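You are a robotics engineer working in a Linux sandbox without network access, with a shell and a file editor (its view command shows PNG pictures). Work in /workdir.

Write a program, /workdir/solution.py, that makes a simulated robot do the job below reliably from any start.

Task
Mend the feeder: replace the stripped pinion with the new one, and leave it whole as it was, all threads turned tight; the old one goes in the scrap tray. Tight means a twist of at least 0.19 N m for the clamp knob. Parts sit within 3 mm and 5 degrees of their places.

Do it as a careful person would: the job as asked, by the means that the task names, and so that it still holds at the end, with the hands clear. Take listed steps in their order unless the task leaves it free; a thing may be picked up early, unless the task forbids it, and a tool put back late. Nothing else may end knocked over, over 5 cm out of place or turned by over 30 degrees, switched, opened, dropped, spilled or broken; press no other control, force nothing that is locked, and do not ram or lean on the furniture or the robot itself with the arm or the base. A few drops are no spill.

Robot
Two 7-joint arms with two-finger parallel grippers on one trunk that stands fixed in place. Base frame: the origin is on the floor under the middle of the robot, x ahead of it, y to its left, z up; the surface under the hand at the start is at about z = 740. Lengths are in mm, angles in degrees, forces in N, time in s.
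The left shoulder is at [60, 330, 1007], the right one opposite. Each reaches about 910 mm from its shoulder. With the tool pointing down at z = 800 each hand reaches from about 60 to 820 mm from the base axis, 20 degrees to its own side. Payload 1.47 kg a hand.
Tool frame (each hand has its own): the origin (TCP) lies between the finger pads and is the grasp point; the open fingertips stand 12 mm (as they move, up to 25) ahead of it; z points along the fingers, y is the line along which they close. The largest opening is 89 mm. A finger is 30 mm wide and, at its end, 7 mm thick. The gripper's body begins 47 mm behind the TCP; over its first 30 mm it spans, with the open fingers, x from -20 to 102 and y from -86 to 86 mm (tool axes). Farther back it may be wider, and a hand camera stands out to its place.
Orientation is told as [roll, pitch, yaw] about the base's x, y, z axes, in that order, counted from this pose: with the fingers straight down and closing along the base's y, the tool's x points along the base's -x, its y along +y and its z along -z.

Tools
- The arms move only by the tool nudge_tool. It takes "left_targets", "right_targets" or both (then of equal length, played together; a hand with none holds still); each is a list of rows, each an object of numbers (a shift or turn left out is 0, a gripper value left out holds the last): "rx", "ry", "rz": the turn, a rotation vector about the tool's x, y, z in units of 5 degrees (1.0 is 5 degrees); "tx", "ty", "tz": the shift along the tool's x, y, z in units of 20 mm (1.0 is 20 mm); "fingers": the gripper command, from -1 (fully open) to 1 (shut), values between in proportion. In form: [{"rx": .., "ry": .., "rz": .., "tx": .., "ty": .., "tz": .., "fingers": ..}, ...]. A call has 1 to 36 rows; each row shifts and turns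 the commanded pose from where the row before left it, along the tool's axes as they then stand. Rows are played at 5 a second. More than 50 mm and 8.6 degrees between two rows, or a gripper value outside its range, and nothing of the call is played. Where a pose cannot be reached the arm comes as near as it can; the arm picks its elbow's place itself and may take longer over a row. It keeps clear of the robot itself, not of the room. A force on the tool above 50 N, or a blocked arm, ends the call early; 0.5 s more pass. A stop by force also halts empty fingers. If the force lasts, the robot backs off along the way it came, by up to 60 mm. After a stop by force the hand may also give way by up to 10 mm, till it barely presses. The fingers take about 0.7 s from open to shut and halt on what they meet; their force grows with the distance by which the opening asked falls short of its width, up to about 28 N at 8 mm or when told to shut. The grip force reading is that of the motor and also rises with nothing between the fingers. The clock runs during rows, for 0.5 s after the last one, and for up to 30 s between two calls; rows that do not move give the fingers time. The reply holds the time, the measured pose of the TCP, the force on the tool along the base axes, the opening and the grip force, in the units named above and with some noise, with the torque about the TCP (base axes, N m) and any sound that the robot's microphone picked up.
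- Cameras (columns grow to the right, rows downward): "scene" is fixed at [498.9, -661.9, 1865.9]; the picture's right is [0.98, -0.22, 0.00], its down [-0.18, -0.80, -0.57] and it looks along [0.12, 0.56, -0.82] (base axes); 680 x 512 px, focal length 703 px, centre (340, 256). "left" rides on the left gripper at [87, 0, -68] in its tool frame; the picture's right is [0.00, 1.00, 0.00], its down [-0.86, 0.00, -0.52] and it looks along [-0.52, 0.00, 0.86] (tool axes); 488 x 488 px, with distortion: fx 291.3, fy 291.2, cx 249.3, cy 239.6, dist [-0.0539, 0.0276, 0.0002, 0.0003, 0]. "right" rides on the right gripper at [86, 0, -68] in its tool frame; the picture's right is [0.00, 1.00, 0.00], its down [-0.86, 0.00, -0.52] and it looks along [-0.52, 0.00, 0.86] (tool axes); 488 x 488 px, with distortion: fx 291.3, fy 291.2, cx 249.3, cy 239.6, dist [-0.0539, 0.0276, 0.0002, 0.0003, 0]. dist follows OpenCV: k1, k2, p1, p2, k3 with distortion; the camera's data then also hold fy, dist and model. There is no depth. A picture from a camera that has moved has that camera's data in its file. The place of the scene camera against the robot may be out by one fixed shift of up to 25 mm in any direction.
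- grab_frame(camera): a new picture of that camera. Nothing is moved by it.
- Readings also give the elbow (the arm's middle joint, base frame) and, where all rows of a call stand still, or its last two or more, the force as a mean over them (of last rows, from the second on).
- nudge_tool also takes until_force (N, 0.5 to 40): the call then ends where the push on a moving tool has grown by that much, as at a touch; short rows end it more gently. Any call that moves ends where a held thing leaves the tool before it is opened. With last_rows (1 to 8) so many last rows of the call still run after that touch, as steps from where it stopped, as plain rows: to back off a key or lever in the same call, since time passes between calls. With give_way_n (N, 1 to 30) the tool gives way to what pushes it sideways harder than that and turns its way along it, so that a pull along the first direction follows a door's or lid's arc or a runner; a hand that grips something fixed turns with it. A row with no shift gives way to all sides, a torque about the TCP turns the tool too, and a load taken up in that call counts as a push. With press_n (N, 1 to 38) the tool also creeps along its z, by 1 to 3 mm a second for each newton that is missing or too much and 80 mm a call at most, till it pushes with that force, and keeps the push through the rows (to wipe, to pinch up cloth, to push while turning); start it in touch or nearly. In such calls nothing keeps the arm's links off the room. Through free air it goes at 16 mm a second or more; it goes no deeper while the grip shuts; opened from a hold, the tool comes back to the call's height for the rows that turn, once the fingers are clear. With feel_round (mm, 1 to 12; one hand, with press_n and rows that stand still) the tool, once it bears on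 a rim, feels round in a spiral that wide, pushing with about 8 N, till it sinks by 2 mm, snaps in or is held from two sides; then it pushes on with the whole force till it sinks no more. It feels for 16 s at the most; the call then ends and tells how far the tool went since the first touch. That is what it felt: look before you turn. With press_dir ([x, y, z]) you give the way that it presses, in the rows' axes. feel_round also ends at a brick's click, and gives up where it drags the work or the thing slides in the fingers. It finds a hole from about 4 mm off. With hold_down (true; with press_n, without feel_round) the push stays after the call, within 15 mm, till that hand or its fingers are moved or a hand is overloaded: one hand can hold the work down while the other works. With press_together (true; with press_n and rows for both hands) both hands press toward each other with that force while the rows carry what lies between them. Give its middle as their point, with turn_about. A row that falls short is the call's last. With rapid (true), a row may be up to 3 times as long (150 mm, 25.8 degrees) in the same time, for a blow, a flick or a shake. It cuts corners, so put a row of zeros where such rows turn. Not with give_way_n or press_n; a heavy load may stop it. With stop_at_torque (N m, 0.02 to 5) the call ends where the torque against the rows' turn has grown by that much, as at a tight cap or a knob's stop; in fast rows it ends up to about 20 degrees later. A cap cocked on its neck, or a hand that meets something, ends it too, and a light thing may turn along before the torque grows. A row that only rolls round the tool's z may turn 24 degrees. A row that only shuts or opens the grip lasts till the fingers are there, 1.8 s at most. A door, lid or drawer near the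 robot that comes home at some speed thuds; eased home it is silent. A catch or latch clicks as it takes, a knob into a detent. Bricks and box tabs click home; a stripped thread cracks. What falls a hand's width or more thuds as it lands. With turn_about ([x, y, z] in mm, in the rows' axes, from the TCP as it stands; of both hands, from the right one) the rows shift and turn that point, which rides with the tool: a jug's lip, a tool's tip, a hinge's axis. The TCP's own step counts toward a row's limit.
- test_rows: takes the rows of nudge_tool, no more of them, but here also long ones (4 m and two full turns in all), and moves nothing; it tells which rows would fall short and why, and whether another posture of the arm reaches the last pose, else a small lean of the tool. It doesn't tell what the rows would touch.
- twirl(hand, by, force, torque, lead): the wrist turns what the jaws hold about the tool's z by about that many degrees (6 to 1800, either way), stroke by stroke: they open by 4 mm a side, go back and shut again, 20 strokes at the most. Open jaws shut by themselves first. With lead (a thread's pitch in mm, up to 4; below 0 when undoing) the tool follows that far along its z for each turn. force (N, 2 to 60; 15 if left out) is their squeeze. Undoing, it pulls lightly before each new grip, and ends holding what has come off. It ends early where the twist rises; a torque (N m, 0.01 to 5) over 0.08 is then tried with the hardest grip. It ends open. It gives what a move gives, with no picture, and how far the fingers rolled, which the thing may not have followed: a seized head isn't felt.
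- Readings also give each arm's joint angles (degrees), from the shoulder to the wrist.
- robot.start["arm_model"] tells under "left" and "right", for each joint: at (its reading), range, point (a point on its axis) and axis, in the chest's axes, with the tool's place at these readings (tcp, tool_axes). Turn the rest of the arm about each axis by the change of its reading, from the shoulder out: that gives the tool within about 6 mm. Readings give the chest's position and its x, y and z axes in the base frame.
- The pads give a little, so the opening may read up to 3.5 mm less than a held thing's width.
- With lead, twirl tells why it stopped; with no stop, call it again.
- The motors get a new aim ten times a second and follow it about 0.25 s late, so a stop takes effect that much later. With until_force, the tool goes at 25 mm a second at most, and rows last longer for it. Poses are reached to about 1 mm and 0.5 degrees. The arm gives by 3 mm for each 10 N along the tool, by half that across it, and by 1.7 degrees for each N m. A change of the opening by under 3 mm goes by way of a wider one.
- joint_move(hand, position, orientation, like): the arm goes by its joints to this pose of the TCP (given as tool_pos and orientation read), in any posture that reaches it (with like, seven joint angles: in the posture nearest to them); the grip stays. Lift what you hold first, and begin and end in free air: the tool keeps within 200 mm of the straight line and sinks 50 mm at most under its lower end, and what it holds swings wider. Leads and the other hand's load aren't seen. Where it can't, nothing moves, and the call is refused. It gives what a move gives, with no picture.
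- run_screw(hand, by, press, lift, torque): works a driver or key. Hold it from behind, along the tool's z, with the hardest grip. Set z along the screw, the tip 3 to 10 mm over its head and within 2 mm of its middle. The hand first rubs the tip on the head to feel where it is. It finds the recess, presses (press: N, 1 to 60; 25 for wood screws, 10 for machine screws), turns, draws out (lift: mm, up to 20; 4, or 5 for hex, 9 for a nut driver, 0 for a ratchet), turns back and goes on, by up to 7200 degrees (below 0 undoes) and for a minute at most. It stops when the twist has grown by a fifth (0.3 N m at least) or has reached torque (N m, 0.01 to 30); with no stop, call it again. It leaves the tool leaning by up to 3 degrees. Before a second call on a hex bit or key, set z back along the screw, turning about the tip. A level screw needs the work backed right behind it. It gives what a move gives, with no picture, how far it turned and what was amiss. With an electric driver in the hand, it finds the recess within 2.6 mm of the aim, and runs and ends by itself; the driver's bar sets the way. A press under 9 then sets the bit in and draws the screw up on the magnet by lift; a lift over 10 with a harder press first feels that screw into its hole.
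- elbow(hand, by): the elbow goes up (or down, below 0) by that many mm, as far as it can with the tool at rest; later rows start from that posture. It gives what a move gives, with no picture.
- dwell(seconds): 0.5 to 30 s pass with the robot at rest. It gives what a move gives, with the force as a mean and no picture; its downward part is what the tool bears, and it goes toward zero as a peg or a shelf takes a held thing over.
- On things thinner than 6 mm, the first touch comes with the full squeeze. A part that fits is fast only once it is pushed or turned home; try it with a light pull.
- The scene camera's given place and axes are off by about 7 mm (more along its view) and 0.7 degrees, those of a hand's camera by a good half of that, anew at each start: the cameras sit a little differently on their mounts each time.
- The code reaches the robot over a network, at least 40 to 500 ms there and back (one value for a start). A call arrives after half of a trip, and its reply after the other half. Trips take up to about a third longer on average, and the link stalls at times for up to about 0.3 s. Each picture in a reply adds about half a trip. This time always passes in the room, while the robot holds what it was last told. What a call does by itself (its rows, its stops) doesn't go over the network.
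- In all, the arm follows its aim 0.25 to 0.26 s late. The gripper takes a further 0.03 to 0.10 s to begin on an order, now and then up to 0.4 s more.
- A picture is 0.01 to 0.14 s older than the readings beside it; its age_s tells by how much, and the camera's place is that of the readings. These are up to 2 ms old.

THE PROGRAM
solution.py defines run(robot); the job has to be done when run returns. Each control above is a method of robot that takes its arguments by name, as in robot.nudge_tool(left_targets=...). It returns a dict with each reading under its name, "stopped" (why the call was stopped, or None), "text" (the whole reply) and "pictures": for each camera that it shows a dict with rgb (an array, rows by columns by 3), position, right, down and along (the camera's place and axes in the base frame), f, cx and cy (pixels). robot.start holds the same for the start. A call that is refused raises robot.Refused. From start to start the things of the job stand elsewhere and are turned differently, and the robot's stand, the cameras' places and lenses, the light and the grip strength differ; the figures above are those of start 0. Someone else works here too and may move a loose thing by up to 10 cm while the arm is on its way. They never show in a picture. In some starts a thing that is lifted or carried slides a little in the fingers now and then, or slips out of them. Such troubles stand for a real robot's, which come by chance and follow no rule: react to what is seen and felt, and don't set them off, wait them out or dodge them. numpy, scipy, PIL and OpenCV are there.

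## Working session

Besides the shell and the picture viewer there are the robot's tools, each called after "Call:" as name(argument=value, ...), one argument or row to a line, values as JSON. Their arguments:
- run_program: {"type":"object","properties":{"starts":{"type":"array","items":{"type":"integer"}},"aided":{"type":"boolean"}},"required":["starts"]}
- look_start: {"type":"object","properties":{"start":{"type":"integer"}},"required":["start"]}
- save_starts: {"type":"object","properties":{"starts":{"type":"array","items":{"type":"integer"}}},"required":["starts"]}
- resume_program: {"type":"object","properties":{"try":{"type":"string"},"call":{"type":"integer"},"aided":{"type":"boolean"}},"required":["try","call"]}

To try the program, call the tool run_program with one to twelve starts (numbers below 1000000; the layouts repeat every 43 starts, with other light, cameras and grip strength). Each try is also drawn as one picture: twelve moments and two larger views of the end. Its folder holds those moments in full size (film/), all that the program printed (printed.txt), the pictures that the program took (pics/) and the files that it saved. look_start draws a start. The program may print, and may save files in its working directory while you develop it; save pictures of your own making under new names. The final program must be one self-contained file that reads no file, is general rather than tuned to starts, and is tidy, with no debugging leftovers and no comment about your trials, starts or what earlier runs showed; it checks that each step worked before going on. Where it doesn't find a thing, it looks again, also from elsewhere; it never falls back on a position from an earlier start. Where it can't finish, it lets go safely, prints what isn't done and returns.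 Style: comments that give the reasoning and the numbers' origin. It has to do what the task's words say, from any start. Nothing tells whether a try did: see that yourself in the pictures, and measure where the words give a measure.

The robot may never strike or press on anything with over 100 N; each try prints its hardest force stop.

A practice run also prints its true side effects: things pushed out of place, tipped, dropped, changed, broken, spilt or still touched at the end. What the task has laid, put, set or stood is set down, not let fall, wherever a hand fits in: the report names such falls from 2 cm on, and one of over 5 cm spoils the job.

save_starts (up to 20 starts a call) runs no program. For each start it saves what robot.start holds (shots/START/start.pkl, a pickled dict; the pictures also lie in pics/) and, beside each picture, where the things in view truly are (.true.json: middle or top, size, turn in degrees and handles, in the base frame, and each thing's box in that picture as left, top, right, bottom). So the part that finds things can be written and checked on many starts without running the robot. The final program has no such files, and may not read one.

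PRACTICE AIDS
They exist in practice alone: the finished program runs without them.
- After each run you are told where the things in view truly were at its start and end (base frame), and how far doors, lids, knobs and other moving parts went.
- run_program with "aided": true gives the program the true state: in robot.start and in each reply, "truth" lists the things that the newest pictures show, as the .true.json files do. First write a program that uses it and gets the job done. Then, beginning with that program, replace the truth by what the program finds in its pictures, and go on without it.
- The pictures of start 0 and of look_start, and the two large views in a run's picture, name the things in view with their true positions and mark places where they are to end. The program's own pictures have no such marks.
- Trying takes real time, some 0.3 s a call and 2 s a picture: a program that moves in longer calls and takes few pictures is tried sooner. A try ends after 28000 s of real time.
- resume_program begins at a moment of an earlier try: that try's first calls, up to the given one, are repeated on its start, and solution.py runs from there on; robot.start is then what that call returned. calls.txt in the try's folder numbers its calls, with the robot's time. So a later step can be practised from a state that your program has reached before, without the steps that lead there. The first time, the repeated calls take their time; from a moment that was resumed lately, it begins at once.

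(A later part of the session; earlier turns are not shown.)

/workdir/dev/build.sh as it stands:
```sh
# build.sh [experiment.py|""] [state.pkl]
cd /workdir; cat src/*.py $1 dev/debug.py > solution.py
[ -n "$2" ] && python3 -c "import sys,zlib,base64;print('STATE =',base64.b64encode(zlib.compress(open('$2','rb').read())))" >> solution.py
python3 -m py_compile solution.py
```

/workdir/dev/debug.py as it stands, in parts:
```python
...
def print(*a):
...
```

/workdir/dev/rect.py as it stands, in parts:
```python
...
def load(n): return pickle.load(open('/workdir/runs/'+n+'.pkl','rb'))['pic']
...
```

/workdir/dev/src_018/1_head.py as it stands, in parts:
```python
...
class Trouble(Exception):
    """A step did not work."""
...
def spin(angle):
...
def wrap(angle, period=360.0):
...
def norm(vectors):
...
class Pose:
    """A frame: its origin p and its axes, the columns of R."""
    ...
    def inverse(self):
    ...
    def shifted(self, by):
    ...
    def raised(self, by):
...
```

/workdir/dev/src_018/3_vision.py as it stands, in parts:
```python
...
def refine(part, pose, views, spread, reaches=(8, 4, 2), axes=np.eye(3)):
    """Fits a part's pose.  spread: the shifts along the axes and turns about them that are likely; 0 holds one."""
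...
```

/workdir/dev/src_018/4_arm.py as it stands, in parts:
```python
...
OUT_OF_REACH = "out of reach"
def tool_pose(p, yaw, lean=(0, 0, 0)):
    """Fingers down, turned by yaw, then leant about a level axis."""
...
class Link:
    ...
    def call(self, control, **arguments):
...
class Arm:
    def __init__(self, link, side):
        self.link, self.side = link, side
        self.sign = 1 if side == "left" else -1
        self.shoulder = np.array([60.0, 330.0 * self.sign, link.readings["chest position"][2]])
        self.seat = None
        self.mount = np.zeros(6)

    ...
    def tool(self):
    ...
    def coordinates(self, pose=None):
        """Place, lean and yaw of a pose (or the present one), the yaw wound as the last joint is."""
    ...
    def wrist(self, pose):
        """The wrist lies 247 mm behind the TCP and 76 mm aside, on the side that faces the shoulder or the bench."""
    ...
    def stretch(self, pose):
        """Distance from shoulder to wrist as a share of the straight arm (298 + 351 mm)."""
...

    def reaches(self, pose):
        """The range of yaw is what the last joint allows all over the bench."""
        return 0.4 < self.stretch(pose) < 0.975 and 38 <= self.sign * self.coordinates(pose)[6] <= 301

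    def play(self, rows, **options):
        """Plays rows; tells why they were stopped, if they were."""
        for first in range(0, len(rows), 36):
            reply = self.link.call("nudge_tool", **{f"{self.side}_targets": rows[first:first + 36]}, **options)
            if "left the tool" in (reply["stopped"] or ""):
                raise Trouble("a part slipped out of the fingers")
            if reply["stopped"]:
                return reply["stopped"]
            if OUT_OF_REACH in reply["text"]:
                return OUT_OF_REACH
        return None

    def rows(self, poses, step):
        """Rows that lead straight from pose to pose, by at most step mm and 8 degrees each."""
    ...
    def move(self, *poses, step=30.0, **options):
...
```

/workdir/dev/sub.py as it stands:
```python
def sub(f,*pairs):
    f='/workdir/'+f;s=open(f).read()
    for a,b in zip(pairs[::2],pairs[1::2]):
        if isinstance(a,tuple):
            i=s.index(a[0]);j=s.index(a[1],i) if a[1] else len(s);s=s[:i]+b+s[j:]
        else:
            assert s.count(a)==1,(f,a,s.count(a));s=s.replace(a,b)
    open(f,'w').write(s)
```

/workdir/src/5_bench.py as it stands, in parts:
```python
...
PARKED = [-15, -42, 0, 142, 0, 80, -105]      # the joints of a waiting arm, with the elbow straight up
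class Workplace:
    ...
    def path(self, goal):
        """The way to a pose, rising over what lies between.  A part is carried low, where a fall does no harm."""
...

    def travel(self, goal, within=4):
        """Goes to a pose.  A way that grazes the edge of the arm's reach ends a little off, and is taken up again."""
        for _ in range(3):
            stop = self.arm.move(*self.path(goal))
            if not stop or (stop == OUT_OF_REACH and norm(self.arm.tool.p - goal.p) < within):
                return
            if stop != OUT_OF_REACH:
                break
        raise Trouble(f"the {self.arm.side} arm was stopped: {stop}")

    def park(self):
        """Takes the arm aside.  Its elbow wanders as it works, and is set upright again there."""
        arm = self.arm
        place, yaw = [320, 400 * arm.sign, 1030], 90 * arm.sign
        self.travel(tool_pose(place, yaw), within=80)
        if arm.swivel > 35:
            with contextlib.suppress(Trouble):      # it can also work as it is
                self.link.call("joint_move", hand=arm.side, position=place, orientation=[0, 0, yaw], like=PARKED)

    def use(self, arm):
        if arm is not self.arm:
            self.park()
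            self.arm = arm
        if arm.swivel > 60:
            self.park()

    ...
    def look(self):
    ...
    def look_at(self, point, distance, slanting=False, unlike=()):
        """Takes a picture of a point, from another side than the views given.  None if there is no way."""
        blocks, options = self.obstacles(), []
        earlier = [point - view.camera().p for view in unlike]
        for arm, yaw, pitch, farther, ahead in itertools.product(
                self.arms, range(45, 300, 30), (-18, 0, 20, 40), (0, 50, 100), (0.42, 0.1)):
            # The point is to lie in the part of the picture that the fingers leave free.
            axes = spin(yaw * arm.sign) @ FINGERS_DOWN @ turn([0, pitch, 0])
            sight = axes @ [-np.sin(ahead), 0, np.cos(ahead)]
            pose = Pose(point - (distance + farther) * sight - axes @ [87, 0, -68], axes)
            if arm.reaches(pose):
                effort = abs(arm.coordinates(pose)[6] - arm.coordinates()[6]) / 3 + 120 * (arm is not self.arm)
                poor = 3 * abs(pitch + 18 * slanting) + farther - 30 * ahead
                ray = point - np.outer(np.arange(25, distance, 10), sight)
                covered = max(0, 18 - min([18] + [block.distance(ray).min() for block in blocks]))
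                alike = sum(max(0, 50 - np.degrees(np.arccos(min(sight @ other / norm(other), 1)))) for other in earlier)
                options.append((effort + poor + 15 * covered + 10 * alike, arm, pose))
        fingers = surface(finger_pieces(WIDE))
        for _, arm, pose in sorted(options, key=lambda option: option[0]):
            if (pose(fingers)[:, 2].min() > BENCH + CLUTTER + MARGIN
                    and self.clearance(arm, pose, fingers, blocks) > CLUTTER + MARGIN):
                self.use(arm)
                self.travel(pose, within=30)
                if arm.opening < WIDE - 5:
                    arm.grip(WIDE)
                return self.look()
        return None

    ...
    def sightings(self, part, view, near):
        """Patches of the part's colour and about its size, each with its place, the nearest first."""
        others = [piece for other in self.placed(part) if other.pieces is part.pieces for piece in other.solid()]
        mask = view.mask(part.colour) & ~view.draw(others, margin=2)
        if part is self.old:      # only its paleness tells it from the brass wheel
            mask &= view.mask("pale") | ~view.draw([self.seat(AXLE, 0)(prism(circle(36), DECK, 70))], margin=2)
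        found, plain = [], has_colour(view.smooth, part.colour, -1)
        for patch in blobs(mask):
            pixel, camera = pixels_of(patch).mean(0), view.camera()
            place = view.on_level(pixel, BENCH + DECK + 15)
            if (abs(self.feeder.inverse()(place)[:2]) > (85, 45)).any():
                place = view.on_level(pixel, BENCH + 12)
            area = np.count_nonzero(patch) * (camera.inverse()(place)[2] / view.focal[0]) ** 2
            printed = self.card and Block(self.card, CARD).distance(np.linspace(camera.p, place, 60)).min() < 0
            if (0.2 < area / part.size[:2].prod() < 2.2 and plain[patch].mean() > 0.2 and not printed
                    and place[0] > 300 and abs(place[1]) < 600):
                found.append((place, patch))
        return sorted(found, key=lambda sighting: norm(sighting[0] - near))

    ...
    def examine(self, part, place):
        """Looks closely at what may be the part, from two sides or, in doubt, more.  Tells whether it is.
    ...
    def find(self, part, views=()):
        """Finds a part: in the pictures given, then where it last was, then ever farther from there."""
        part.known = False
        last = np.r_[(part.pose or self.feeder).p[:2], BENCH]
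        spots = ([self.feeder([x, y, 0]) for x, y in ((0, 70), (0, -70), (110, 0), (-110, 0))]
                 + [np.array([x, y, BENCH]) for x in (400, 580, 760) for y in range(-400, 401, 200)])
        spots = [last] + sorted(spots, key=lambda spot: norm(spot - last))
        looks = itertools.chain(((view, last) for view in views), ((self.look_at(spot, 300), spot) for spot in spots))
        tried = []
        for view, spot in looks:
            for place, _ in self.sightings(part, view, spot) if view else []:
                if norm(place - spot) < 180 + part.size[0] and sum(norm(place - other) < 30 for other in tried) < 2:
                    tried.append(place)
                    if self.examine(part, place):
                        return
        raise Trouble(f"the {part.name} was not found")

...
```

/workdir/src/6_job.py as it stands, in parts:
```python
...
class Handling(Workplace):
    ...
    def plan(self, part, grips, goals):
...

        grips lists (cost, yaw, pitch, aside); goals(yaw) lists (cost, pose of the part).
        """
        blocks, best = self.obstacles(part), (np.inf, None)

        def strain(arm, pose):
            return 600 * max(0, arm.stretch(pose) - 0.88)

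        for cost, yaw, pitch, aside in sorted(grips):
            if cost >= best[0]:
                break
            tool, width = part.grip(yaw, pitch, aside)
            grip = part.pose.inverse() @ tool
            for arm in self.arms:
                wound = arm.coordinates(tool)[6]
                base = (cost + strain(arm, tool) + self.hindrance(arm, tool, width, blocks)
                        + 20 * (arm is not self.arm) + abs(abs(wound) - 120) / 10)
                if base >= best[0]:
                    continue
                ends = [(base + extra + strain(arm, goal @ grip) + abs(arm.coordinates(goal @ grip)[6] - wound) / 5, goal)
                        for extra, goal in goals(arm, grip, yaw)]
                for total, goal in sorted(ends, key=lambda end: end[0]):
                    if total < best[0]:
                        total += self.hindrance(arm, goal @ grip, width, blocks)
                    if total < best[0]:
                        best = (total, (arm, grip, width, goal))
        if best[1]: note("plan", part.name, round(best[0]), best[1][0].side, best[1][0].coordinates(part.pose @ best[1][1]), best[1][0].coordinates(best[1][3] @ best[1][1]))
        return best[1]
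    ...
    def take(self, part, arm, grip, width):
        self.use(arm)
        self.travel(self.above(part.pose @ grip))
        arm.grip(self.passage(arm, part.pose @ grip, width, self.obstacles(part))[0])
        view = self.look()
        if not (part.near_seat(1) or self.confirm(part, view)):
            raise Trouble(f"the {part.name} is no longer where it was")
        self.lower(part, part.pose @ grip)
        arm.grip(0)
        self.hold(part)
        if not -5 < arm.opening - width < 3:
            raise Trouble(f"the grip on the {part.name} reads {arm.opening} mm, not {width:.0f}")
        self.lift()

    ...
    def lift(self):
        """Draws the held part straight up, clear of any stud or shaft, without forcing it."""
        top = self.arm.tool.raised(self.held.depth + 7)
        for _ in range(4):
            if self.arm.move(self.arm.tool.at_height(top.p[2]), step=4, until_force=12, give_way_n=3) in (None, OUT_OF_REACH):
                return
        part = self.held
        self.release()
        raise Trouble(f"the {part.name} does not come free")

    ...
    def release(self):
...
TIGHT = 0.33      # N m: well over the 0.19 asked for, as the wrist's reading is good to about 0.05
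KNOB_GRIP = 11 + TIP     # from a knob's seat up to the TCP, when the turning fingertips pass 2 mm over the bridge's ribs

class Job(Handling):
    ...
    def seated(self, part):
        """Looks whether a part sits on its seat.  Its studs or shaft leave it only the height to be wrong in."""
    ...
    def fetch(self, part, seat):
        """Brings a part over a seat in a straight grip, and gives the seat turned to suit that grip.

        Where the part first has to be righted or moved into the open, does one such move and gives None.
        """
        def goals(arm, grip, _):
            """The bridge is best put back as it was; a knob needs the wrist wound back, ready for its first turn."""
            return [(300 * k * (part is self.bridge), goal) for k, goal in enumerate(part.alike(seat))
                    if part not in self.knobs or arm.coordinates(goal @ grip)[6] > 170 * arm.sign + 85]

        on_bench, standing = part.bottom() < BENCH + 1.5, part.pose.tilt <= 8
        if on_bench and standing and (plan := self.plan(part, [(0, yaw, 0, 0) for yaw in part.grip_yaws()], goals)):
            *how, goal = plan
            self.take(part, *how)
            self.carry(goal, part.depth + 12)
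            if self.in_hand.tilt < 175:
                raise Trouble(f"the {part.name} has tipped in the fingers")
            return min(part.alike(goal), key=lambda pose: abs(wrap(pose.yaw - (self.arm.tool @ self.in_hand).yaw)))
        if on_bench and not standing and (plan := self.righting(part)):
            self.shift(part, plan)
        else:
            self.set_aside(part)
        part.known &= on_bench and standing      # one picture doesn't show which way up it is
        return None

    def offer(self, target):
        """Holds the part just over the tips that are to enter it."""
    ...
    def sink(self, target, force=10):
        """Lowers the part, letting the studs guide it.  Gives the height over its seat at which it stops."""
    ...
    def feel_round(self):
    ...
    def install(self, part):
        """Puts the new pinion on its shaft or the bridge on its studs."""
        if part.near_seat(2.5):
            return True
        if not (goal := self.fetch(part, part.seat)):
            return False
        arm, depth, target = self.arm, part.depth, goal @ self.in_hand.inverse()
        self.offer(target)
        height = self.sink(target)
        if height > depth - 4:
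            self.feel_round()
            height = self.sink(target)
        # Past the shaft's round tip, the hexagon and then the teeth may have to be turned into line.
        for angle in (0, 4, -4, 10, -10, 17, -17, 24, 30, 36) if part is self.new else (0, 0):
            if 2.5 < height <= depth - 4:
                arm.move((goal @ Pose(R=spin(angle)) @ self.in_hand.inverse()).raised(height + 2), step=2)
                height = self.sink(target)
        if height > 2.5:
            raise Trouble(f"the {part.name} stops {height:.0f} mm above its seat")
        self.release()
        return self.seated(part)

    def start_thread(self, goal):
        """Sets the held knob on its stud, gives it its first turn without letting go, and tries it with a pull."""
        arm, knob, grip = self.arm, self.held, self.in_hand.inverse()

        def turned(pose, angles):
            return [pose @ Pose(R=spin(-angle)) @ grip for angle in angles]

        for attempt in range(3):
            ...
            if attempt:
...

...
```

```bash
cd /workdir/runs && sed -n '/^4[0-9] /,/^100 /p' 019_start23/trace.txt | grep -v 'dwell\|recognise\|EVENT' | sed 's/\[[^]]*\] \[[^]]*\] \([0-9.]*\) [0-9.]* J/J/' | cut -c1-220 | tail -48
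```

```text
41 pic right v012
## calibrate [604.97   0.25 740.25  90.01   6.1    2.1    2.45   4.83  -0.52   0.47  -0.17   0.46  -2.53   3.41  -0.15   0.42  -0.14] [0.73 0.41 0.67 0.65]
## card 432.0 (array([805., -90., 740.]), -2)
42 85.0 nudge r targ=9 [659.2,-146.2,877.7] [0.1,-17.9,-45.2] J [48, 34, -32, 94, 1, 49, -114] 
44 pic right v013
45 93.3 nudge r targ=31 [717.2,-208.6,877.2] [0.2,-18.1,105.1] J [26, 56, -44, 58, 52, 86, 62] 
47 pic right v014
##    found scrap tray true ([706.0, -173.0, 755.0], -81.0, 0) err [-0.1  0.6  0. ] yaw -0.3 tilt 0.0
48 99.1 nudge r targ=17 [591.7,55.4,969.9] [-0.1,0.1,104.8] J [62, 50, -54, 57, 38, 88, 95] 
50 pic right v015
51 103.6 nudge r targ=12 [394.0,48.9,879.0] [0.2,40.2,164.9] J [136, 44, -80, 130, 8, 31, 73] 
53 pic right v016
54 110.8 nudge r targ=25 [323.2,-398.9,1030.9] [-0.2,0.0,-89.8] J [134, 45, -158, 141, 15, 83, -122] 
55 115.2 joint r posi=[320, -400, 1030] orie=[0, 0, -90] like=[-15, -42, 0, 142, 0, 80, -105] [319.3,-400.3,1030.4] [0.0,-0.1,-90.1] J [-13, -42, -1, 142, -1, 80, -104] 
56 120.8 nudge r targ=25 [480.5,15.8,970.5] [0.1,-0.1,165.1] J [-7, 22, 54, 98, -19, 70, 68] 
58 pic right v017
59 124.7 nudge r targ=9 [618.8,15.2,970.3] [-0.1,0.1,165.1] J [10, 47, 42, 58, -29, 85, 60] 
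61 pic right v018
62 128.6 nudge r targ=9 [550.2,124.7,970.3] [0.1,-0.3,165.1] J [24, 51, 42, 49, -32, 89, 70] 
64 pic right v019
65 133.7 nudge r targ=15 [638.3,-118.5,946.7] [-0.1,0.2,165.0] J [-12, 38, 46, 79, -27, 74, 50] 
67 pic right v020
68 137.8 nudge r targ=10 [724.5,9.0,944.8] [-0.2,19.6,164.6] J [17, 55, 34, 48, -44, 72, 60] 
70 pic right v021
71 143.8 nudge r targ=20 [451.5,233.7,935.8] [0.2,20.1,165.1] J [41, 48, 37, 62, -48, 79, 93] 
73 pic right v022
74 147.6 nudge r targ=8 [408.2,158.1,837.6] [0.2,-18.0,165.3] J [13, 52, 52, 83, -23, 69, 79] 
76 pic right v023
77 154.5 nudge r targ=24 [612.2,-210.2,944.9] [0.1,-0.3,164.5] J [-31, 29, 54, 94, -25, 69, 44] 
79 pic right v024
80 159.9 nudge r targ=16 [434.0,-9.4,946.1] [0.0,-0.1,165.0] J [-23, 14, 68, 114, -14, 62, 66] 
82 pic right v025
83 166.6 nudge r targ=23 [321.1,-400.7,1027.6] [0.2,0.4,-89.7] J [-14, -42, -1, 142, 0, 80, -105] 
84 174.3 nudge r targ=35 [632.6,165.3,934.9] [0.1,19.7,-165.0] J [30, 54, 30, 52, -37, 64, 42] 
86 pic right v026
87 180.9 nudge r targ=23 [574.0,-250.2,879.7] [0.0,40.1,-165.3] J [9, 8, -13, 141, -59, -16, 44] 
89 pic right v027
90 188.6 nudge r targ=27 [432.9,209.0,945.0] [-0.1,0.1,-165.0] J [28, 49, 50, 62, -36, 82, 57] 
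92 pic right v028
93 192.2 nudge r targ=7 [339.5,218.4,837.5] [0.1,-18.0,-165.0] J [30, 60, 53, 66, -29, 82, 60] 
95 pic right v029
96 196.1 nudge r targ=15 [335.6,221.1,837.0] [0.2,-13.0,-116.5] J [35, 61, 55, 64, -43, 89, 20] right hand out of reach, approached as far as the arm can: row 9 (row 9: the arm would meet the other arm; short by 1.0 mm a
98 pic right v030
## bore -8.58
##    found new pinion true ([332.0, 216.0, 753.0], 114.0, 0) err [0.2 0.  0. ] yaw 0.2 tilt 0.0
## STEP taking the first knob off
99 199.0 nudge r targ=22 [335.6,221.1,837.1] [0.2,-13.0,-116.6] J [35, 61, 55, 64, -43, 89, 20] right hand out of reach, approached as far as the arm can: row 1 (row 1: the arm would meet the other arm; short by 3.0 mm a
100 199.9 nudge r targ=22 [335.6,221.1,837.1] [0.2,-13.0,-116.6] J [35, 61, 55, 64, -43, 89, 20] right hand out of reach, approached as far as the arm can: row 1 (row 1: the arm would meet the other arm; short by 4.0 mm 
```

```bash
cd /workdir && python3 -c "
import pickle;s=pickle.load(open('shots/0/start.pkl','rb'))
m=s['arm_model']['left'];print(m.keys() if isinstance(m,dict) else m)
for j in m['joints']: print(j)
" ; cat > dev/x_reach.py <<'E'

def experiment(job, steps):
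    for arm in job.arms[::-1]:
        job.arm = arm; job.park()
    for arm in job.arms:
      for x, y in ((360, 200), (330, 216), (300, 200), (330, 300), (290, 260), (270, 330)):
        out = []
        for yaw in (45, 90, 135, 180, 240, 295):
            g = tool_pose([x, y * arm.sign, 775], yaw * arm.sign)
            a, b = arm.coordinates(), arm.coordinates(g.raised(60))
            P = [tool_pose(v[:3], v[6], v[3:6]) for v in np.linspace(a, b, 28)[1:]] + [g]
            r = job.link.robot.test_rows(**{arm.side + '_targets': arm.rows(P, 45)[:36]})
            t = r['text']
            out.append('ok' if 'short' not in t else t[:150])
        builtins.print(arm.side, x, y, round(arm.stretch(g), 2), out)
    return []
E
bash dev/build.sh dev/x_reach.py
```

```text
dict_keys(['at', 'range', 'point', 'axis', 'slides', 'tcp', 'tool_axes'])Traceback (most recent call last):
  File "<string>", line 4, in <module>
    for j in m['joints']: print(j)
             ~^^^^^^^^^^
KeyError: 'joints'
```

Call:
run_program(
  starts=[23],
  aided=true,
)

```text
start 23: the program ran to its end; ended at 15 s after 74 calls; force stops 0; side effects: none; picture: runs/020_start23/film.png
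truly, at the start (base frame, mm): new pinion middle [400.0, 161.0, 753.0], turned 111.0 degrees; gear bridge middle [605.0, 0.0, 836.0], turned -90.0 degrees; clamp knob middle [605.0, 66.0, 843.0], turned -90.0 degrees; clamp knob middle [605.0, -66.0, 843.0], turned -90.0 degrees; stripped pinion middle [605.0, 30.0, 811.0], turned -90.0 degrees; scrap tray top [706.0, -173.0, 744.0], turned -81.0 degrees; yellow relay middle [555.0, 395.0, 753.0], turned -84.0 degrees; pad packet middle [675.0, 260.0, 751.0], turned -100.0 degrees; terminal block middle [555.0, 455.0, 751.0], turned -94.0 degrees; scrap tray middle [706.0, -173.0, 755.0], turned -81.0 degrees
truly, at the end (base frame, mm): new pinion middle [400.0, 161.0, 753.0], turned 111.0 degrees; gear bridge middle [605.0, 0.0, 836.0], turned -90.0 degrees; clamp knob middle [605.0, 66.0, 843.0], turned -90.0 degrees; clamp knob middle [605.0, -66.0, 843.0], turned -90.0 degrees; stripped pinion middle [605.0, 30.0, 811.0], turned -90.0 degrees; scrap tray top [706.0, -173.0, 744.0], turned -81.0 degrees; yellow relay middle [555.0, 395.0, 753.0], turned -84.0 degrees; terminal block middle [555.0, 455.0, 751.0], turned -94.0 degrees; terminal block middle [555.0, 510.0, 751.0], turned -85.0 degrees; clip packet middle [635.0, -460.0, 751.0], turned -1.0 degrees
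left 360 200 0.39 ['ok', 'ok', 'ok', 'ok', 'ok', 'ok']
left 330 216 0.34 ['ok', 'ok', 'ok', 'ok', 'ok', 'ok']
left 300 200 0.3 ['ok', 'ok', 'ok', 'ok', 'ok', 'ok']
left 330 300 0.3 ['ok', 'ok', 'ok', 'ok', 'ok', 'ok']
left 290 260 0.25 ['ok', 'ok', 'ok', 'ok', 'ok', 'ok']
left 270 330 0.21 ['ok', 'ok', 'ok', 'ok', 'ok', 'ok']
right 360 200 0.39 ['ok', 'ok', 'ok', 'ok', 'ok', 'ok']
right 330 216 0.34 ['ok', 'ok', 'ok', 'ok', 'ok', 'ok']
right 300 200 0.3 ['ok', 'ok', 'ok', 'ok', 'ok', 'ok']
right 330 300 0.3 ['ok', 'ok', 'ok', 'ok', 'ok', 'ok']
right 290 260 0.25 ['ok', 'ok', 'ok', 'ok', 'ok', 'ok']
right 270 330 0.21 ['ok', 'ok', 'ok', 'ok', 'ok', 'ok']
The feeder is mended.
```

View /workdir/start0/pics/000_scene.png

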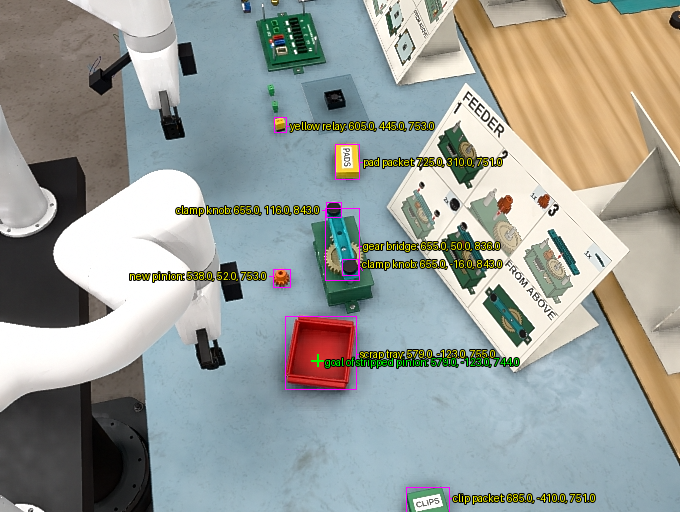

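```bash
cd /workdir/dev && python3 - <<'E'
from sub import sub
sub('src/4_arm.py',
'''        self.seat = None
''','''        self.home = np.array([320.0, 400.0 * self.sign, 1030.0])      # where its TCP waits
        self.seat = None
''',
('    def reaches(self, pose):','    def play('),'''    def strain(self, pose):
        """A cost for working nearly straight or tightly folded."""
        return 600 * max(0, abs(self.stretch(pose) - 0.65) - 0.23)

    def reaches(self, pose):
        """The range of yaw is what the last joint allows all over the bench.  The other hand needs room to wait."""
        aloof = min(norm((point - self.home * [1, -1, 1])[:2]) for point in (pose.p, self.wrist(pose))) > 260
        return aloof and 0.25 < self.stretch(pose) < 0.975 and 38 <= self.sign * self.coordinates(pose)[6] <= 301

''')
sub('src/5_bench.py',
('    def travel(','    def use('),'''    def travel(self, goal, within=4):
        """Goes to a pose.  A way that grazes the edge of the arm's reach ends a little off, and is taken up again."""
        arm = self.arm
        for attempt in range(4):
            stop = arm.move(*self.path(goal))
            if not stop or (stop == OUT_OF_REACH and norm(arm.tool.p - goal.p) < within):
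                return
            if stop != OUT_OF_REACH:
                break
            if attempt:      # it is stuck there: ease it back towards its own side
                back = (arm.home - arm.tool.p) * [1, 1, 0]
                arm.move(arm.tool.shifted(50 * back / max(norm(back), 50)), step=5, until_force=4)
        raise Trouble(f"the {arm.side} arm was stopped: {stop}")

    def park(self):
        """Takes the arm aside.  Its elbow wanders as it works, and is set upright again there."""
        arm, yaw = self.arm, 90 * self.arm.sign
        self.travel(tool_pose(arm.home, yaw), within=80)
        if arm.swivel > 35:
            with contextlib.suppress(Trouble):      # it can also work as it is
                self.link.call("joint_move", hand=arm.side, position=arm.home.tolist(), orientation=[0, 0, yaw],
                               like=PARKED)

''',
'poor = 3 * abs(pitch + 18 * slanting) + farther - 30 * ahead','poor = 3 * abs(pitch + 18 * slanting) + farther - 30 * ahead + arm.strain(pose) / 2',
'place[0] > 300 and','place[0] > 250 and',
('        looks = itertools.chain(','        raise Trouble(f"the {part.name} was not found")'),'''        looks, tried = [(view, last) for view in views] + [(None, spot) for spot in spots], []
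        while looks:
            view, spot = looks.pop(0)
            view = view or self.look_at(spot, 300)
            for place, _ in self.sightings(part, view, spot) if view else []:
                if norm(place - spot) < 180 + part.size[0] and sum(norm(place - other) < 30 for other in tried) < 2:
                    tried.append(place)
                    if self.examine(part, place):
                        return
                    if len(tried) < 4:      # it may have been moved meanwhile: look round there next
                        looks.insert(0, (None, place))
''')
sub('src/6_job.py',
('\n        def strain(arm, pose):','        for cost, yaw, pitch, aside in sorted'),'',
'cost + strain(arm, tool)','cost + arm.strain(tool)',
'extra + strain(arm, goal @ grip)','extra + arm.strain(goal @ grip)',
'''        view = self.look()
        pose, share = refine(part, arm.tool @ self.in_hand, [view], (3, 0, 3, 0, 3, 10)''','''        view = self.look()
        if arm.opening < 4:
            raise Trouble("a part slipped out of the fingers")
        pose, share = refine(part, arm.tool @ self.in_hand, [view], (3, 0, 3, 0, 0, 10)''',
'''            if self.in_hand.tilt < 175:
                raise Trouble(f"the {part.name} has tipped in the fingers")
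''','',
('        for angle in (0, 4, -4, 10','        self.release()\n        return self.seated'),'''        for angle in (0, 4, -4, 10, -10, 17, -17, 24, 30, 36):
            if 10 < height <= depth - 4:
                arm.move((goal @ Pose(R=spin(angle)) @ self.in_hand.inverse()).raised(height + 2), step=2)
                height = self.sink(target)
        # Lower than that, it is only the grip that cocks it, and it slides home when let go.
        if height > 10:
            raise Trouble(f"the {part.name} stops {height:.0f} mm above its seat")
''')
E
cd ../runs; for s in 25 36 33; do echo == $s; sed -n '/STEP tightening the first/,$p' 019_start$s/log.txt | grep 'twirl\|plan\|first turn\|seated clamp knob [0-9]\|PRINT' | sed 's/  */ /g' | cut -c1-210; done; grep -h 'sink\|feel' 019_*/log.txt | awk '{$1="";$2="";print}' | sed 's/\] \[.*//; s/.*\[ *//' | awk '{printf "%s ", $3}'; grep -h 'set down' 019_*/log.txt | awk '{printf "%s ", $NF}'
```

```text
== 25
[194 717s] plan clamp knob 16 left [530.76 131.08 771.5 0. -0. 0. 260.6 ] [605.04 65.95 872.51 0. -0. 0. 269.95]
[202 732s] PRINT Trying again: the grip on the clamp knob reads 0.1 mm, not 26.
[218 765s] plan clamp knob 15 left [506.35 64.57 771.5 0. -0. 0. 270. ] [605.04 65.95 872.51 0. -0. 0. 269.95]
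[241 808s] first turn [-0.46 -0.46 -0.71] [-2.1 1. 4.6]
[244 853s] twirl 540 None 540.0 [605.2 66.1 870.6]
[247 895s] twirl 540 None 540.0 [604.9 66.1 870.3]
[250 937s] twirl 540 None 540.0 [605. 66.6 870.7]
[252 975s] twirl 540 the twist at the wrist rose to the torque asked for 350.0 [605.1 65.9 870.6]
[256 980s] seated clamp knob 0.99 [ 0. 0. -0.22]
[256 980s] plan clamp knob 49 left [498.82 -40.88 771.5 0. -0. 0. 269.8 ] [604.92 -66.05 872.51 0. -0. 0. 269.95]
[281 1024s] first turn [ 0.06 -0.11 -0.71] [-1.5 0.2 5.4]
[287 1072s] twirl 540 None 540.0 [605.2 -65.8 871.4]
[288 1112s] twirl 540 None 540.0 [604.7 -66.1 869.8]
[291 1154s] twirl 540 None 540.0 [605.3 -65.6 871.4]
[292 1192s] twirl 540 the twist at the wrist rose to the torque asked for 349.0 [605.2 -65.5 870.1]
[296 1196s] seated clamp knob 0.96 [ 0. 0. -0.24]
[301 1210s] PRINT The feeder is mended.
== 36
[248 718s] plan clamp knob 16 left [500.36 160.52 771.5 0. -0. 0. 258. ] [605.06 166.03 872.93 0. -0. 0. 269.94]
[267 748s] first turn [-0.3 -0.16 -1.12] [-2.6 1.5 5.4]
[270 790s] twirl 540 None 540.0 [604.9 165.9 871.5]
[271 829s] twirl 540 None 540.0 [604.8 166. 871.6]
[272 868s] twirl 540 None 540.0 [604.7 165.9 871.2]
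[276 905s] twirl 540 the twist at the wrist rose to the torque asked for 340.0 [604.4 166.5 872.2]
[280 909s] seated clamp knob 0.95 [ 0. 0. -0.46]
[280 909s] plan clamp knob 16 left [500.23 35.11 771.5 0. -0. 0. 260.4 ] [604.93 34.03 872.93 0. -0. 0. 269.94]
[297 937s] first turn [ 0.27 0.9 -1.33] [-1. 0.4 6.2]
[301 980s] twirl 540 None 540.0 [605.1 34.1 871.7]
[302 1019s] twirl 540 None 540.0 [604.6 34.4 870.5]
[305 1060s] twirl 540 None 540.0 [604.8 33.7 871.3]
[308 1098s] twirl 540 the twist at the wrist rose to the torque asked for 350.0 [604.9 34.2 871.3]
[312 1101s] seated clamp knob 0.95 [ 0. 0. -0.73]
[317 1112s] PRINT The feeder is mended.
== 33
[208 791s] plan clamp knob 69 left [577.14 79.4 771.5 0. -0. 0. 260.4 ] [654.91 16. 872.43 0. -0. 0. 270.07]
[228 838s] first turn [ 0. 1.09 -0.33] [ 0. -0.4 4.3]
[233 885s] twirl 540 None 540.0 [654.9 16.1 871.3]
[236 927s] twirl 540 None 540.0 [655. 16.5 870.1]
[239 969s] twirl 540 None 540.0 [654.9 15.8 870.8]
[241 1006s] twirl 540 the twist at the wrist rose to the torque asked for 340.0 [655.5 15.9 871. ]
[245 1010s] seated clamp knob 1.0 [ 0. 0. -0.44]
[245 1010s] plan clamp knob 76 right [ 549.35 -108.03 771.5 0. -0. 0. -80.3 ] [ 655.08 -116. 872.43 0. -0. 0. -59.93]
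[265 1057s] first turn [-0.35 1.16 -0.73] [-2.4 -0.4 5.8]
[269 1102s] twirl 540 None 540.0 [ 655. -115.7 872. ]
[270 1141s] twirl 540 None 540.0 [ 654.9 -115.7 871.8]
[272 1181s] twirl 540 None 540.0 [ 654.8 -116. 871.5]
[277 1222s] twirl 540 the twist at the wrist rose to the torque asked for 346.0 [ 654.5 -115.9 871.6]
[281 1226s] seated clamp knob 0.95 [ 0. 0. -0.54]
[286 1239s] PRINT The feeder is mended.
0.52 -0.11 -0.01 0.29 0.27 -0.14 -0.14 0.26 -0.08 0.02 -1.58 0.22 0.17 0.07 0.07 0.07 -0.11 -0.31 -0.11 -0.01 0.37 -0.03 0.27 0.07 0.06 1.57 0.27 -0.13 0.36 0.45 0.26 0.55 9.65 7.15 6.75 6.05 6.85 8.35 9.65 11.85 12.85 12.75 12.65 0.5 0.1 0.2 7.63 7.53 7.23 7.13 7.23 9.33 10.33 11.53 12.53 12.43 12.33 -0.42 -0.52 -0.53 -0.56 -0.65 -0.56 -0.26 -0.7 0.7 0.0 0.0 -0.3 0.6 -0.1 -0.2 -0.1 1.3 0.1 0.1 0.3 -0.5 0.1 -2.1 -0.8 0.6 0.3 -0.1 -0.7 -0.2 -0.2 -1.1 1.3 -0.2 0.2 -0.2 -0.8 -0.5 -0.5 -0.7 -0.7 0.5 -0.2 -0.6 0.8 1.5 0.2 -0.7 -0.0 1.2 0.8 0.6 -1.3 
```

```bash
cd /workdir/dev && python3 - <<'E'
from sub import sub
sub('src/6_job.py',
('        arm, depth, target = self.arm','    def start_thread'),'''        arm, grip = self.arm, self.in_hand.inverse()
        target, entered = goal @ grip, part.depth - 4
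        self.offer(target)
        height = self.sink(target)
        if height > entered:
            self.feel_round()
            height = self.sink(target)
        # Past the shaft's round tip, the hexagon and then the teeth may have to be turned into line.
        for angle in (0, 4, -4, 10, -10, 17, -17, 24, 30, 36):
            if GUIDED < height <= entered:
                arm.move(goal.raised(height + 2) @ Pose(R=spin(angle)) @ grip, step=2)
                height = self.sink(target)
        if height > GUIDED:
            raise Trouble(f"the {part.name} stops {height:.0f} mm above its seat")
        pose = arm.tool @ self.in_hand
        if abs(twist := wrap(goal.yaw - pose.yaw, 30)) > 2:      # leave the teeth standing as they were
            arm.move(pose @ Pose(R=spin(twist)) @ grip, stop_at_torque=0.1)
        self.release()
        return self.seated(part)

''',
'''KNOB_GRIP = ''','''GUIDED = 10.0     # below this height a part is on its studs or in mesh, and slides home by itself
KNOB_GRIP = ''')
E
cd .. && bash dev/build.sh ""
```

```text
(no output)
```

Call:
run_program(
  starts=[23,35,36,38,39,40,41,42,43,44,45,46],
  aided=true,
)

```text
start 23: the program ran to its end; ended at 1133 s after 294 calls; force stops 0; side effects: none; picture: runs/021_start23/film.png
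truly, at the start (base frame, mm): new pinion middle [400.0, 161.0, 753.0], turned 111.0 degrees; gear bridge middle [605.0, 0.0, 836.0], turned -90.0 degrees; clamp knob middle [605.0, 66.0, 843.0], turned -90.0 degrees; clamp knob middle [605.0, -66.0, 843.0], turned -90.0 degrees; stripped pinion middle [605.0, 30.0, 811.0], turned -90.0 degrees; scrap tray top [706.0, -173.0, 744.0], turned -81.0 degrees; yellow relay middle [555.0, 395.0, 753.0], turned -84.0 degrees; pad packet middle [675.0, 260.0, 751.0], turned -100.0 degrees; terminal block middle [555.0, 455.0, 751.0], turned -94.0 degrees; scrap tray middle [706.0, -173.0, 755.0], turned -81.0 degrees
truly, at the end (base frame, mm): new pinion middle [605.0, 30.0, 811.0], turned 90.0 degrees; gear bridge middle [605.0, 0.0, 836.0], turned -90.0 degrees; clamp knob middle [605.0, 66.0, 843.0], turned -130.0 degrees; clamp knob middle [605.0, -66.0, 843.0], turned -55.0 degrees; stripped pinion middle [706.0, -173.0, 757.0], turned -90.0 degrees; scrap tray top [706.0, -173.0, 744.0], turned -81.0 degrees; clip packet middle [635.0, -460.0, 751.0], turned -1.0 degrees
Trying again: a part slipped out of the fingers.
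The feeder is mended.

start 35: the program ran to its end; ended at 1094 s after 267 calls; force stops 0; side effects: none; picture: runs/021_start35/film.png
truly, at the start (base frame, mm): new pinion middle [534.0, 113.0, 753.0], turned -20.0 degrees; gear bridge middle [655.0, 50.0, 836.0], turned -90.0 degrees; clamp knob middle [655.0, 116.0, 843.0], turned -90.0 degrees; clamp knob middle [655.0, -16.0, 843.0], turned -90.0 degrees; stripped pinion middle [655.0, 80.0, 811.0], turned -90.0 degrees; scrap tray top [595.0, -125.0, 744.0], turned -69.0 degrees; scrap tray middle [595.0, -125.0, 755.0], turned -69.0 degrees
truly, at the end (base frame, mm): new pinion middle [655.0, 80.0, 811.0], turned -30.0 degrees; gear bridge middle [655.0, 50.0, 836.0], turned -90.0 degrees; clamp knob middle [655.0, 116.0, 843.0], turned -123.0 degrees; clamp knob middle [655.0, -16.0, 843.0], turned -21.0 degrees; stripped pinion middle [595.0, -125.0, 757.0], turned -90.0 degrees; scrap tray top [595.0, -125.0, 744.0], turned -69.0 degrees
The feeder is mended.

start 36: the program ran to its end; ended at 1085 s after 310 calls; force stops 0; side effects: none; picture: runs/021_start36/film.png
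truly, at the start (base frame, mm): new pinion middle [756.0, 11.0, 753.0], turned -14.0 degrees; gear bridge middle [605.0, 100.0, 836.0], turned -90.0 degrees; clamp knob middle [605.0, 166.0, 843.0], turned -90.0 degrees; clamp knob middle [605.0, 34.0, 843.0], turned -90.0 degrees; stripped pinion middle [605.0, 130.0, 811.0], turned -90.0 degrees; scrap tray top [652.0, -103.0, 744.0], turned -75.0 degrees
truly, at the end (base frame, mm): new pinion middle [605.0, 130.0, 811.0], turned -30.0 degrees; gear bridge middle [605.0, 100.0, 836.0], turned -90.0 degrees; clamp knob middle [605.0, 166.0, 843.0], turned -118.0 degrees; clamp knob middle [605.0, 34.0, 843.0], turned -125.0 degrees; stripped pinion middle [651.0, -101.0, 757.0], turned -60.0 degrees; scrap tray top [652.0, -103.0, 744.0], turned -75.0 degrees; clip packet middle [635.0, -360.0, 751.0], turned -1.0 degrees
The feeder is mended.

start 38: the program ran to its end; ended at 1105 s after 302 calls; force stops 0; side effects: none; picture: runs/021_start38/film.png
truly, at the start (base frame, mm): new pinion middle [704.0, 84.0, 753.0], turned 173.0 degrees; gear bridge middle [605.0, 0.0, 836.0], turned -90.0 degrees; clamp knob middle [605.0, 66.0, 843.0], turned -90.0 degrees; clamp knob middle [605.0, -66.0, 843.0], turned -90.0 degrees; stripped pinion middle [605.0, 30.0, 811.0], turned -90.0 degrees; scrap tray top [520.0, -214.0, 744.0], turned -62.0 degrees; scrap tray middle [520.0, -214.0, 755.0], turned -62.0 degrees
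truly, at the end (base frame, mm): gear bridge middle [606.0, 0.0, 836.0], turned -90.0 degrees; clamp knob middle [605.0, -66.0, 843.0], turned -53.0 degrees; stripped pinion middle [519.0, -214.0, 757.0], turned -90.0 degrees; scrap tray top [520.0, -214.0, 744.0], turned -62.0 degrees; yellow relay middle [555.0, 395.0, 753.0], turned -84.0 degrees; terminal block middle [555.0, 455.0, 751.0], turned -94.0 degrees; terminal block middle [555.0, 510.0, 751.0], turned -85.0 degrees; scrap tray middle [520.0, -214.0, 755.0], turned -62.0 degrees; clip packet middle [635.0, -460.0, 751.0], turned -1.0 degrees
The feeder is mended.

start 39: the program ran to its end; ended at 1101 s after 315 calls; force stops 0; side effects: none; picture: runs/021_start39/film.png
truly, at the start (base frame, mm): new pinion middle [512.0, -13.0, 753.0], turned -152.0 degrees; gear bridge middle [655.0, 0.0, 836.0], turned -90.0 degrees; clamp knob middle [655.0, 66.0, 843.0], turned -90.0 degrees; clamp knob middle [655.0, -66.0, 843.0], turned -90.0 degrees; stripped pinion middle [655.0, 30.0, 811.0], turned -90.0 degrees; scrap tray top [563.0, -213.0, 744.0], turned -94.0 degrees; scrap tray middle [563.0, -213.0, 755.0], turned -94.0 degrees; yellow relay middle [605.0, 395.0, 753.0], turned -84.0 degrees; pad packet middle [725.0, 260.0, 751.0], turned -100.0 degrees
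truly, at the end (base frame, mm): new pinion middle [655.0, 30.0, 811.0], turned -150.0 degrees; gear bridge middle [655.0, 0.0, 836.0], turned -90.0 degrees; clamp knob middle [655.0, 66.0, 843.0], turned -121.0 degrees; clamp knob middle [655.0, -66.0, 843.0], turned -25.0 degrees; stripped pinion middle [563.0, -213.0, 757.0], turned -90.0 degrees; scrap tray top [563.0, -213.0, 744.0], turned -94.0 degrees; scrap tray middle [563.0, -213.0, 755.0], turned -94.0 degrees
Trying again: the grip on the new pinion reads 0.0 mm, not 19.
The feeder is mended.

start 40: the program ran to its end; ended at 1118 s after 313 calls; force stops 0; side effects: none; picture: runs/021_start40/film.png
truly, at the start (base frame, mm): new pinion middle [566.0, 223.0, 753.0], turned 22.0 degrees; gear bridge middle [605.0, 0.0, 836.0], turned -90.0 degrees; clamp knob middle [605.0, 66.0, 843.0], turned -90.0 degrees; clamp knob middle [605.0, -66.0, 843.0], turned -90.0 degrees; stripped pinion middle [605.0, 30.0, 811.0], turned -90.0 degrees; scrap tray top [515.0, -211.0, 744.0], turned -61.0 degrees; scrap tray middle [515.0, -211.0, 755.0], turned -61.0 degrees
truly, at the end (base frame, mm): new pinion middle [605.0, 30.0, 811.0], turned 31.0 degrees; gear bridge middle [605.0, 0.0, 836.0], turned -90.0 degrees; clamp knob middle [605.0, 66.0, 843.0], turned -122.0 degrees; clamp knob middle [605.0, -66.0, 843.0], turned -53.0 degrees; stripped pinion middle [513.0, -211.0, 757.0], turned -90.0 degrees; scrap tray top [515.0, -211.0, 744.0], turned -61.0 degrees; yellow relay middle [555.0, 395.0, 753.0], turned -84.0 degrees; terminal block middle [555.0, 455.0, 751.0], turned -94.0 degrees; terminal block middle [555.0, 510.0, 751.0], turned -85.0 degrees; scrap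 tray middle [515.0, -211.0, 755.0], turned -61.0 degrees; clip packet middle [635.0, -460.0, 751.0], turned -1.0 degrees
The feeder is mended.

start 41: the program ran to its end; ended at 1079 s after 304 calls; force stops 0; side effects: none; picture: runs/021_start41/film.png
truly, at the start (base frame, mm): new pinion middle [584.0, 262.0, 753.0], turned -34.0 degrees; gear bridge middle [605.0, 100.0, 836.0], turned -90.0 degrees; clamp knob middle [605.0, 166.0, 843.0], turned -90.0 degrees; clamp knob middle [605.0, 34.0, 843.0], turned -90.0 degrees; stripped pinion middle [605.0, 130.0, 811.0], turned -90.0 degrees; scrap tray top [503.0, -55.0, 744.0], turned -79.0 degrees; scrap tray middle [503.0, -55.0, 755.0], turned -79.0 degrees; yellow relay middle [555.0, 495.0, 753.0], turned -84.0 degrees
truly, at the end (base frame, mm): new pinion middle [605.0, 130.0, 811.0], turned -30.0 degrees; gear bridge middle [606.0, 99.0, 836.0], turned -90.0 degrees; clamp knob middle [605.0, 166.0, 843.0], turned -126.0 degrees; clamp knob middle [605.0, 34.0, 843.0], turned -123.0 degrees; stripped pinion middle [503.0, -55.0, 757.0], turned -90.0 degrees; scrap tray top [503.0, -55.0, 744.0], turned -79.0 degrees; yellow relay middle [555.0, 495.0, 753.0], turned -84.0 degrees; terminal block middle [555.0, 555.0, 751.0], turned -94.0 degrees; terminal block middle [555.0, 610.0, 751.0], turned -85.0 degrees; clip packet middle [635.0, -360.0, 751.0], turned -1.0 degrees
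The feeder is mended.

start 42: the program ran to its end; ended at 1046 s after 256 calls; force stops 0; side effects: none; picture: runs/021_start42/film.png
truly, at the start (base frame, mm): new pinion middle [555.0, 166.0, 753.0], turned -57.0 degrees; gear bridge middle [655.0, 50.0, 836.0], turned -90.0 degrees; clamp knob middle [655.0, 116.0, 843.0], turned -90.0 degrees; clamp knob middle [655.0, -16.0, 843.0], turned -90.0 degrees; stripped pinion middle [655.0, 80.0, 811.0], turned -90.0 degrees; scrap tray top [633.0, -166.0, 744.0], turned -58.0 degrees
truly, at the end (base frame, mm): new pinion middle [655.0, 80.0, 811.0], turned -30.0 degrees; gear bridge middle [655.0, 49.0, 836.0], turned -90.0 degrees; clamp knob middle [655.0, 116.0, 843.0], turned -125.0 degrees; clamp knob middle [655.0, -16.0, 843.0], turned -25.0 degrees; stripped pinion middle [634.0, -167.0, 757.0], turned -90.0 degrees; scrap tray top [633.0, -166.0, 744.0], turned -58.0 degrees
The feeder is mended.

start 43: the program ran to its end; ended at 1051 s after 265 calls; force stops 0; side effects: none; picture: runs/021_start43/film.png
truly, at the start (base frame, mm): new pinion middle [538.0, 52.0, 753.0], turned 97.0 degrees; gear bridge middle [655.0, 50.0, 836.0], turned -90.0 degrees; clamp knob middle [655.0, 116.0, 843.0], turned -90.0 degrees; clamp knob middle [655.0, -16.0, 843.0], turned -90.0 degrees; stripped pinion middle [655.0, 80.0, 811.0], turned -90.0 degrees; scrap tray top [579.0, -123.0, 744.0], turned -110.0 degrees; yellow relay middle [605.0, 445.0, 753.0], turned -84.0 degrees; scrap tray middle [579.0, -123.0, 755.0], turned -110.0 degrees; pad packet middle [725.0, 310.0, 751.0], turned -100.0 degrees; terminal block middle [605.0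, 505.0, 751.0], turned -94.0 degrees; terminal block middle [605.0, 560.0, 751.0], turned -85.0 degrees
truly, at the end (base frame, mm): new pinion middle [655.0, 80.0, 811.0], turned 90.0 degrees; gear bridge middle [655.0, 50.0, 836.0], turned -90.0 degrees; clamp knob middle [655.0, 116.0, 843.0], turned -123.0 degrees; clamp knob middle [655.0, -16.0, 843.0], turned -20.0 degrees; stripped pinion middle [581.0, -122.0, 757.0], turned -90.0 degrees; scrap tray top [579.0, -123.0, 744.0], turned -110.0 degrees; yellow relay middle [605.0, 445.0, 753.0], turned -84.0 degrees; terminal block middle [605.0, 505.0, 751.0], turned -94.0 degrees; terminal block middle [605.0, 560.0, 751.0], turned -85.0 degrees
The feeder is mended.

start 44: the program ran to its end; ended at 1201 s after 289 calls; force stops 0; side effects: none; picture: runs/021_start44/film.png
truly, at the start (base frame, mm): new pinion middle [702.0, 166.0, 753.0], turned 166.0 degrees; gear bridge middle [605.0, 0.0, 836.0], turned -90.0 degrees; clamp knob middle [605.0, 66.0, 843.0], turned -90.0 degrees; clamp knob middle [605.0, -66.0, 843.0], turned -90.0 degrees; stripped pinion middle [605.0, 30.0, 811.0], turned -90.0 degrees; scrap tray top [528.0, -205.0, 744.0], turned -83.0 degrees; scrap tray middle [528.0, -205.0, 755.0], turned -83.0 degrees; yellow relay middle [555.0, 395.0, 753.0], turned -84.0 degrees; pad packet middle [675.0, 260.0, 751.0], turned -100.0 degrees; terminal block middle [555.0, 455.0, 751.0], turned -94.0 degrees; clip packet middle [635.0, -460.0, 751.0], turned -1.0 degrees
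truly, at the end (base frame, mm): new pinion middle [605.0, 30.0, 811.0], turned 150.0 degrees; gear bridge middle [605.0, 0.0, 836.0], turned -90.0 degrees; clamp knob middle [605.0, 66.0, 843.0], turned -125.0 degrees; clamp knob middle [605.0, -66.0, 843.0], turned -49.0 degrees; stripped pinion middle [528.0, -205.0, 757.0], turned -90.0 degrees; scrap tray top [528.0, -205.0, 744.0], turned -83.0 degrees; yellow relay middle [555.0, 395.0, 753.0], turned -84.0 degrees; terminal block middle [555.0, 455.0, 751.0], turned -94.0 degrees; terminal block middle [555.0, 510.0, 751.0], turned -85.0 degrees; scrap tray middle [528.0, -205.0, 755.0], turned -83.0 degrees; clip packet middle [635.0, -460.0, 751.0], turned -1.0 degrees
Trying again: the fingers met something on their way down to the gear bridge.
The feeder is mended.

start 45: the program ran to its end; ended at 1110 s after 276 calls; force stops 0; side effects: none; picture: runs/021_start45/film.png
truly, at the start (base frame, mm): new pinion middle [665.0, 141.0, 753.0], turned -47.0 degrees; gear bridge middle [605.0, 0.0, 836.0], turned -90.0 degrees; clamp knob middle [605.0, 66.0, 843.0], turned -90.0 degrees; clamp knob middle [605.0, -66.0, 843.0], turned -90.0 degrees; stripped pinion middle [605.0, 30.0, 811.0], turned -90.0 degrees; scrap tray top [558.0, -190.0, 744.0], turned -56.0 degrees; scrap tray middle [558.0, -190.0, 755.0], turned -56.0 degrees; pad packet middle [675.0, 260.0, 751.0], turned -100.0 degrees; yellow relay middle [555.0, 395.0, 753.0], turned -84.0 degrees; terminal block middle [555.0, 455.0, 751.0], turned -94.0 degrees
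truly, at the end (base frame, mm): new pinion middle [605.0, 30.0, 811.0], turned -30.0 degrees; gear bridge middle [605.0, 0.0, 836.0], turned -90.0 degrees; clamp knob middle [605.0, 66.0, 843.0], turned -128.0 degrees; clamp knob middle [605.0, -66.0, 843.0], turned -58.0 degrees; stripped pinion middle [558.0, -189.0, 757.0], turned -90.0 degrees; scrap tray top [558.0, -190.0, 744.0], turned -56.0 degrees; yellow relay middle [555.0, 395.0, 753.0], turned -84.0 degrees; terminal block middle [555.0, 455.0, 751.0], turned -94.0 degrees; terminal block middle [555.0, 510.0, 751.0], turned -85.0 degrees; scrap tray middle [558.0, -190.0, 755.0], turned -56.0 degrees; clip packet middle [635.0, -460.0, 751.0], turned -1.0 degrees
The feeder is mended.

start 46: the program ran to its end; ended at 1034 s after 247 calls; force stops 0; side effects: none; picture: runs/021_start46/film.png
truly, at the start (base frame, mm): new pinion middle [729.0, 209.0, 753.0], turned 93.0 degrees; gear bridge middle [605.0, 100.0, 836.0], turned -90.0 degrees; clamp knob middle [605.0, 166.0, 843.0], turned -90.0 degrees; clamp knob middle [605.0, 34.0, 843.0], turned -90.0 degrees; stripped pinion middle [605.0, 130.0, 811.0], turned -90.0 degrees; scrap tray top [600.0, -108.0, 744.0], turned -99.0 degrees; scrap tray middle [600.0, -108.0, 755.0], turned -99.0 degrees; yellow relay middle [555.0, 495.0, 753.0], turned -84.0 degrees; pad packet middle [675.0, 360.0, 751.0], turned -100.0 degrees
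truly, at the end (base frame, mm): new pinion middle [605.0, 130.0, 811.0], turned 90.0 degrees; gear bridge middle [605.0, 100.0, 836.0], turned -90.0 degrees; clamp knob middle [605.0, 166.0, 843.0], turned -126.0 degrees; clamp knob middle [605.0, 34.0, 843.0], turned -128.0 degrees; stripped pinion middle [601.0, -108.0, 757.0], turned -90.0 degrees; scrap tray top [600.0, -108.0, 744.0], turned -99.0 degrees; yellow relay middle [555.0, 495.0, 753.0], turned -84.0 degrees; terminal block middle [555.0, 555.0, 751.0], turned -94.0 degrees; terminal block middle [555.0, 610.0, 751.0], turned -85.0 degrees; clip packet middle [635.0, -360.0, 751.0], turned -1.0 degrees
The feeder is mended.
```

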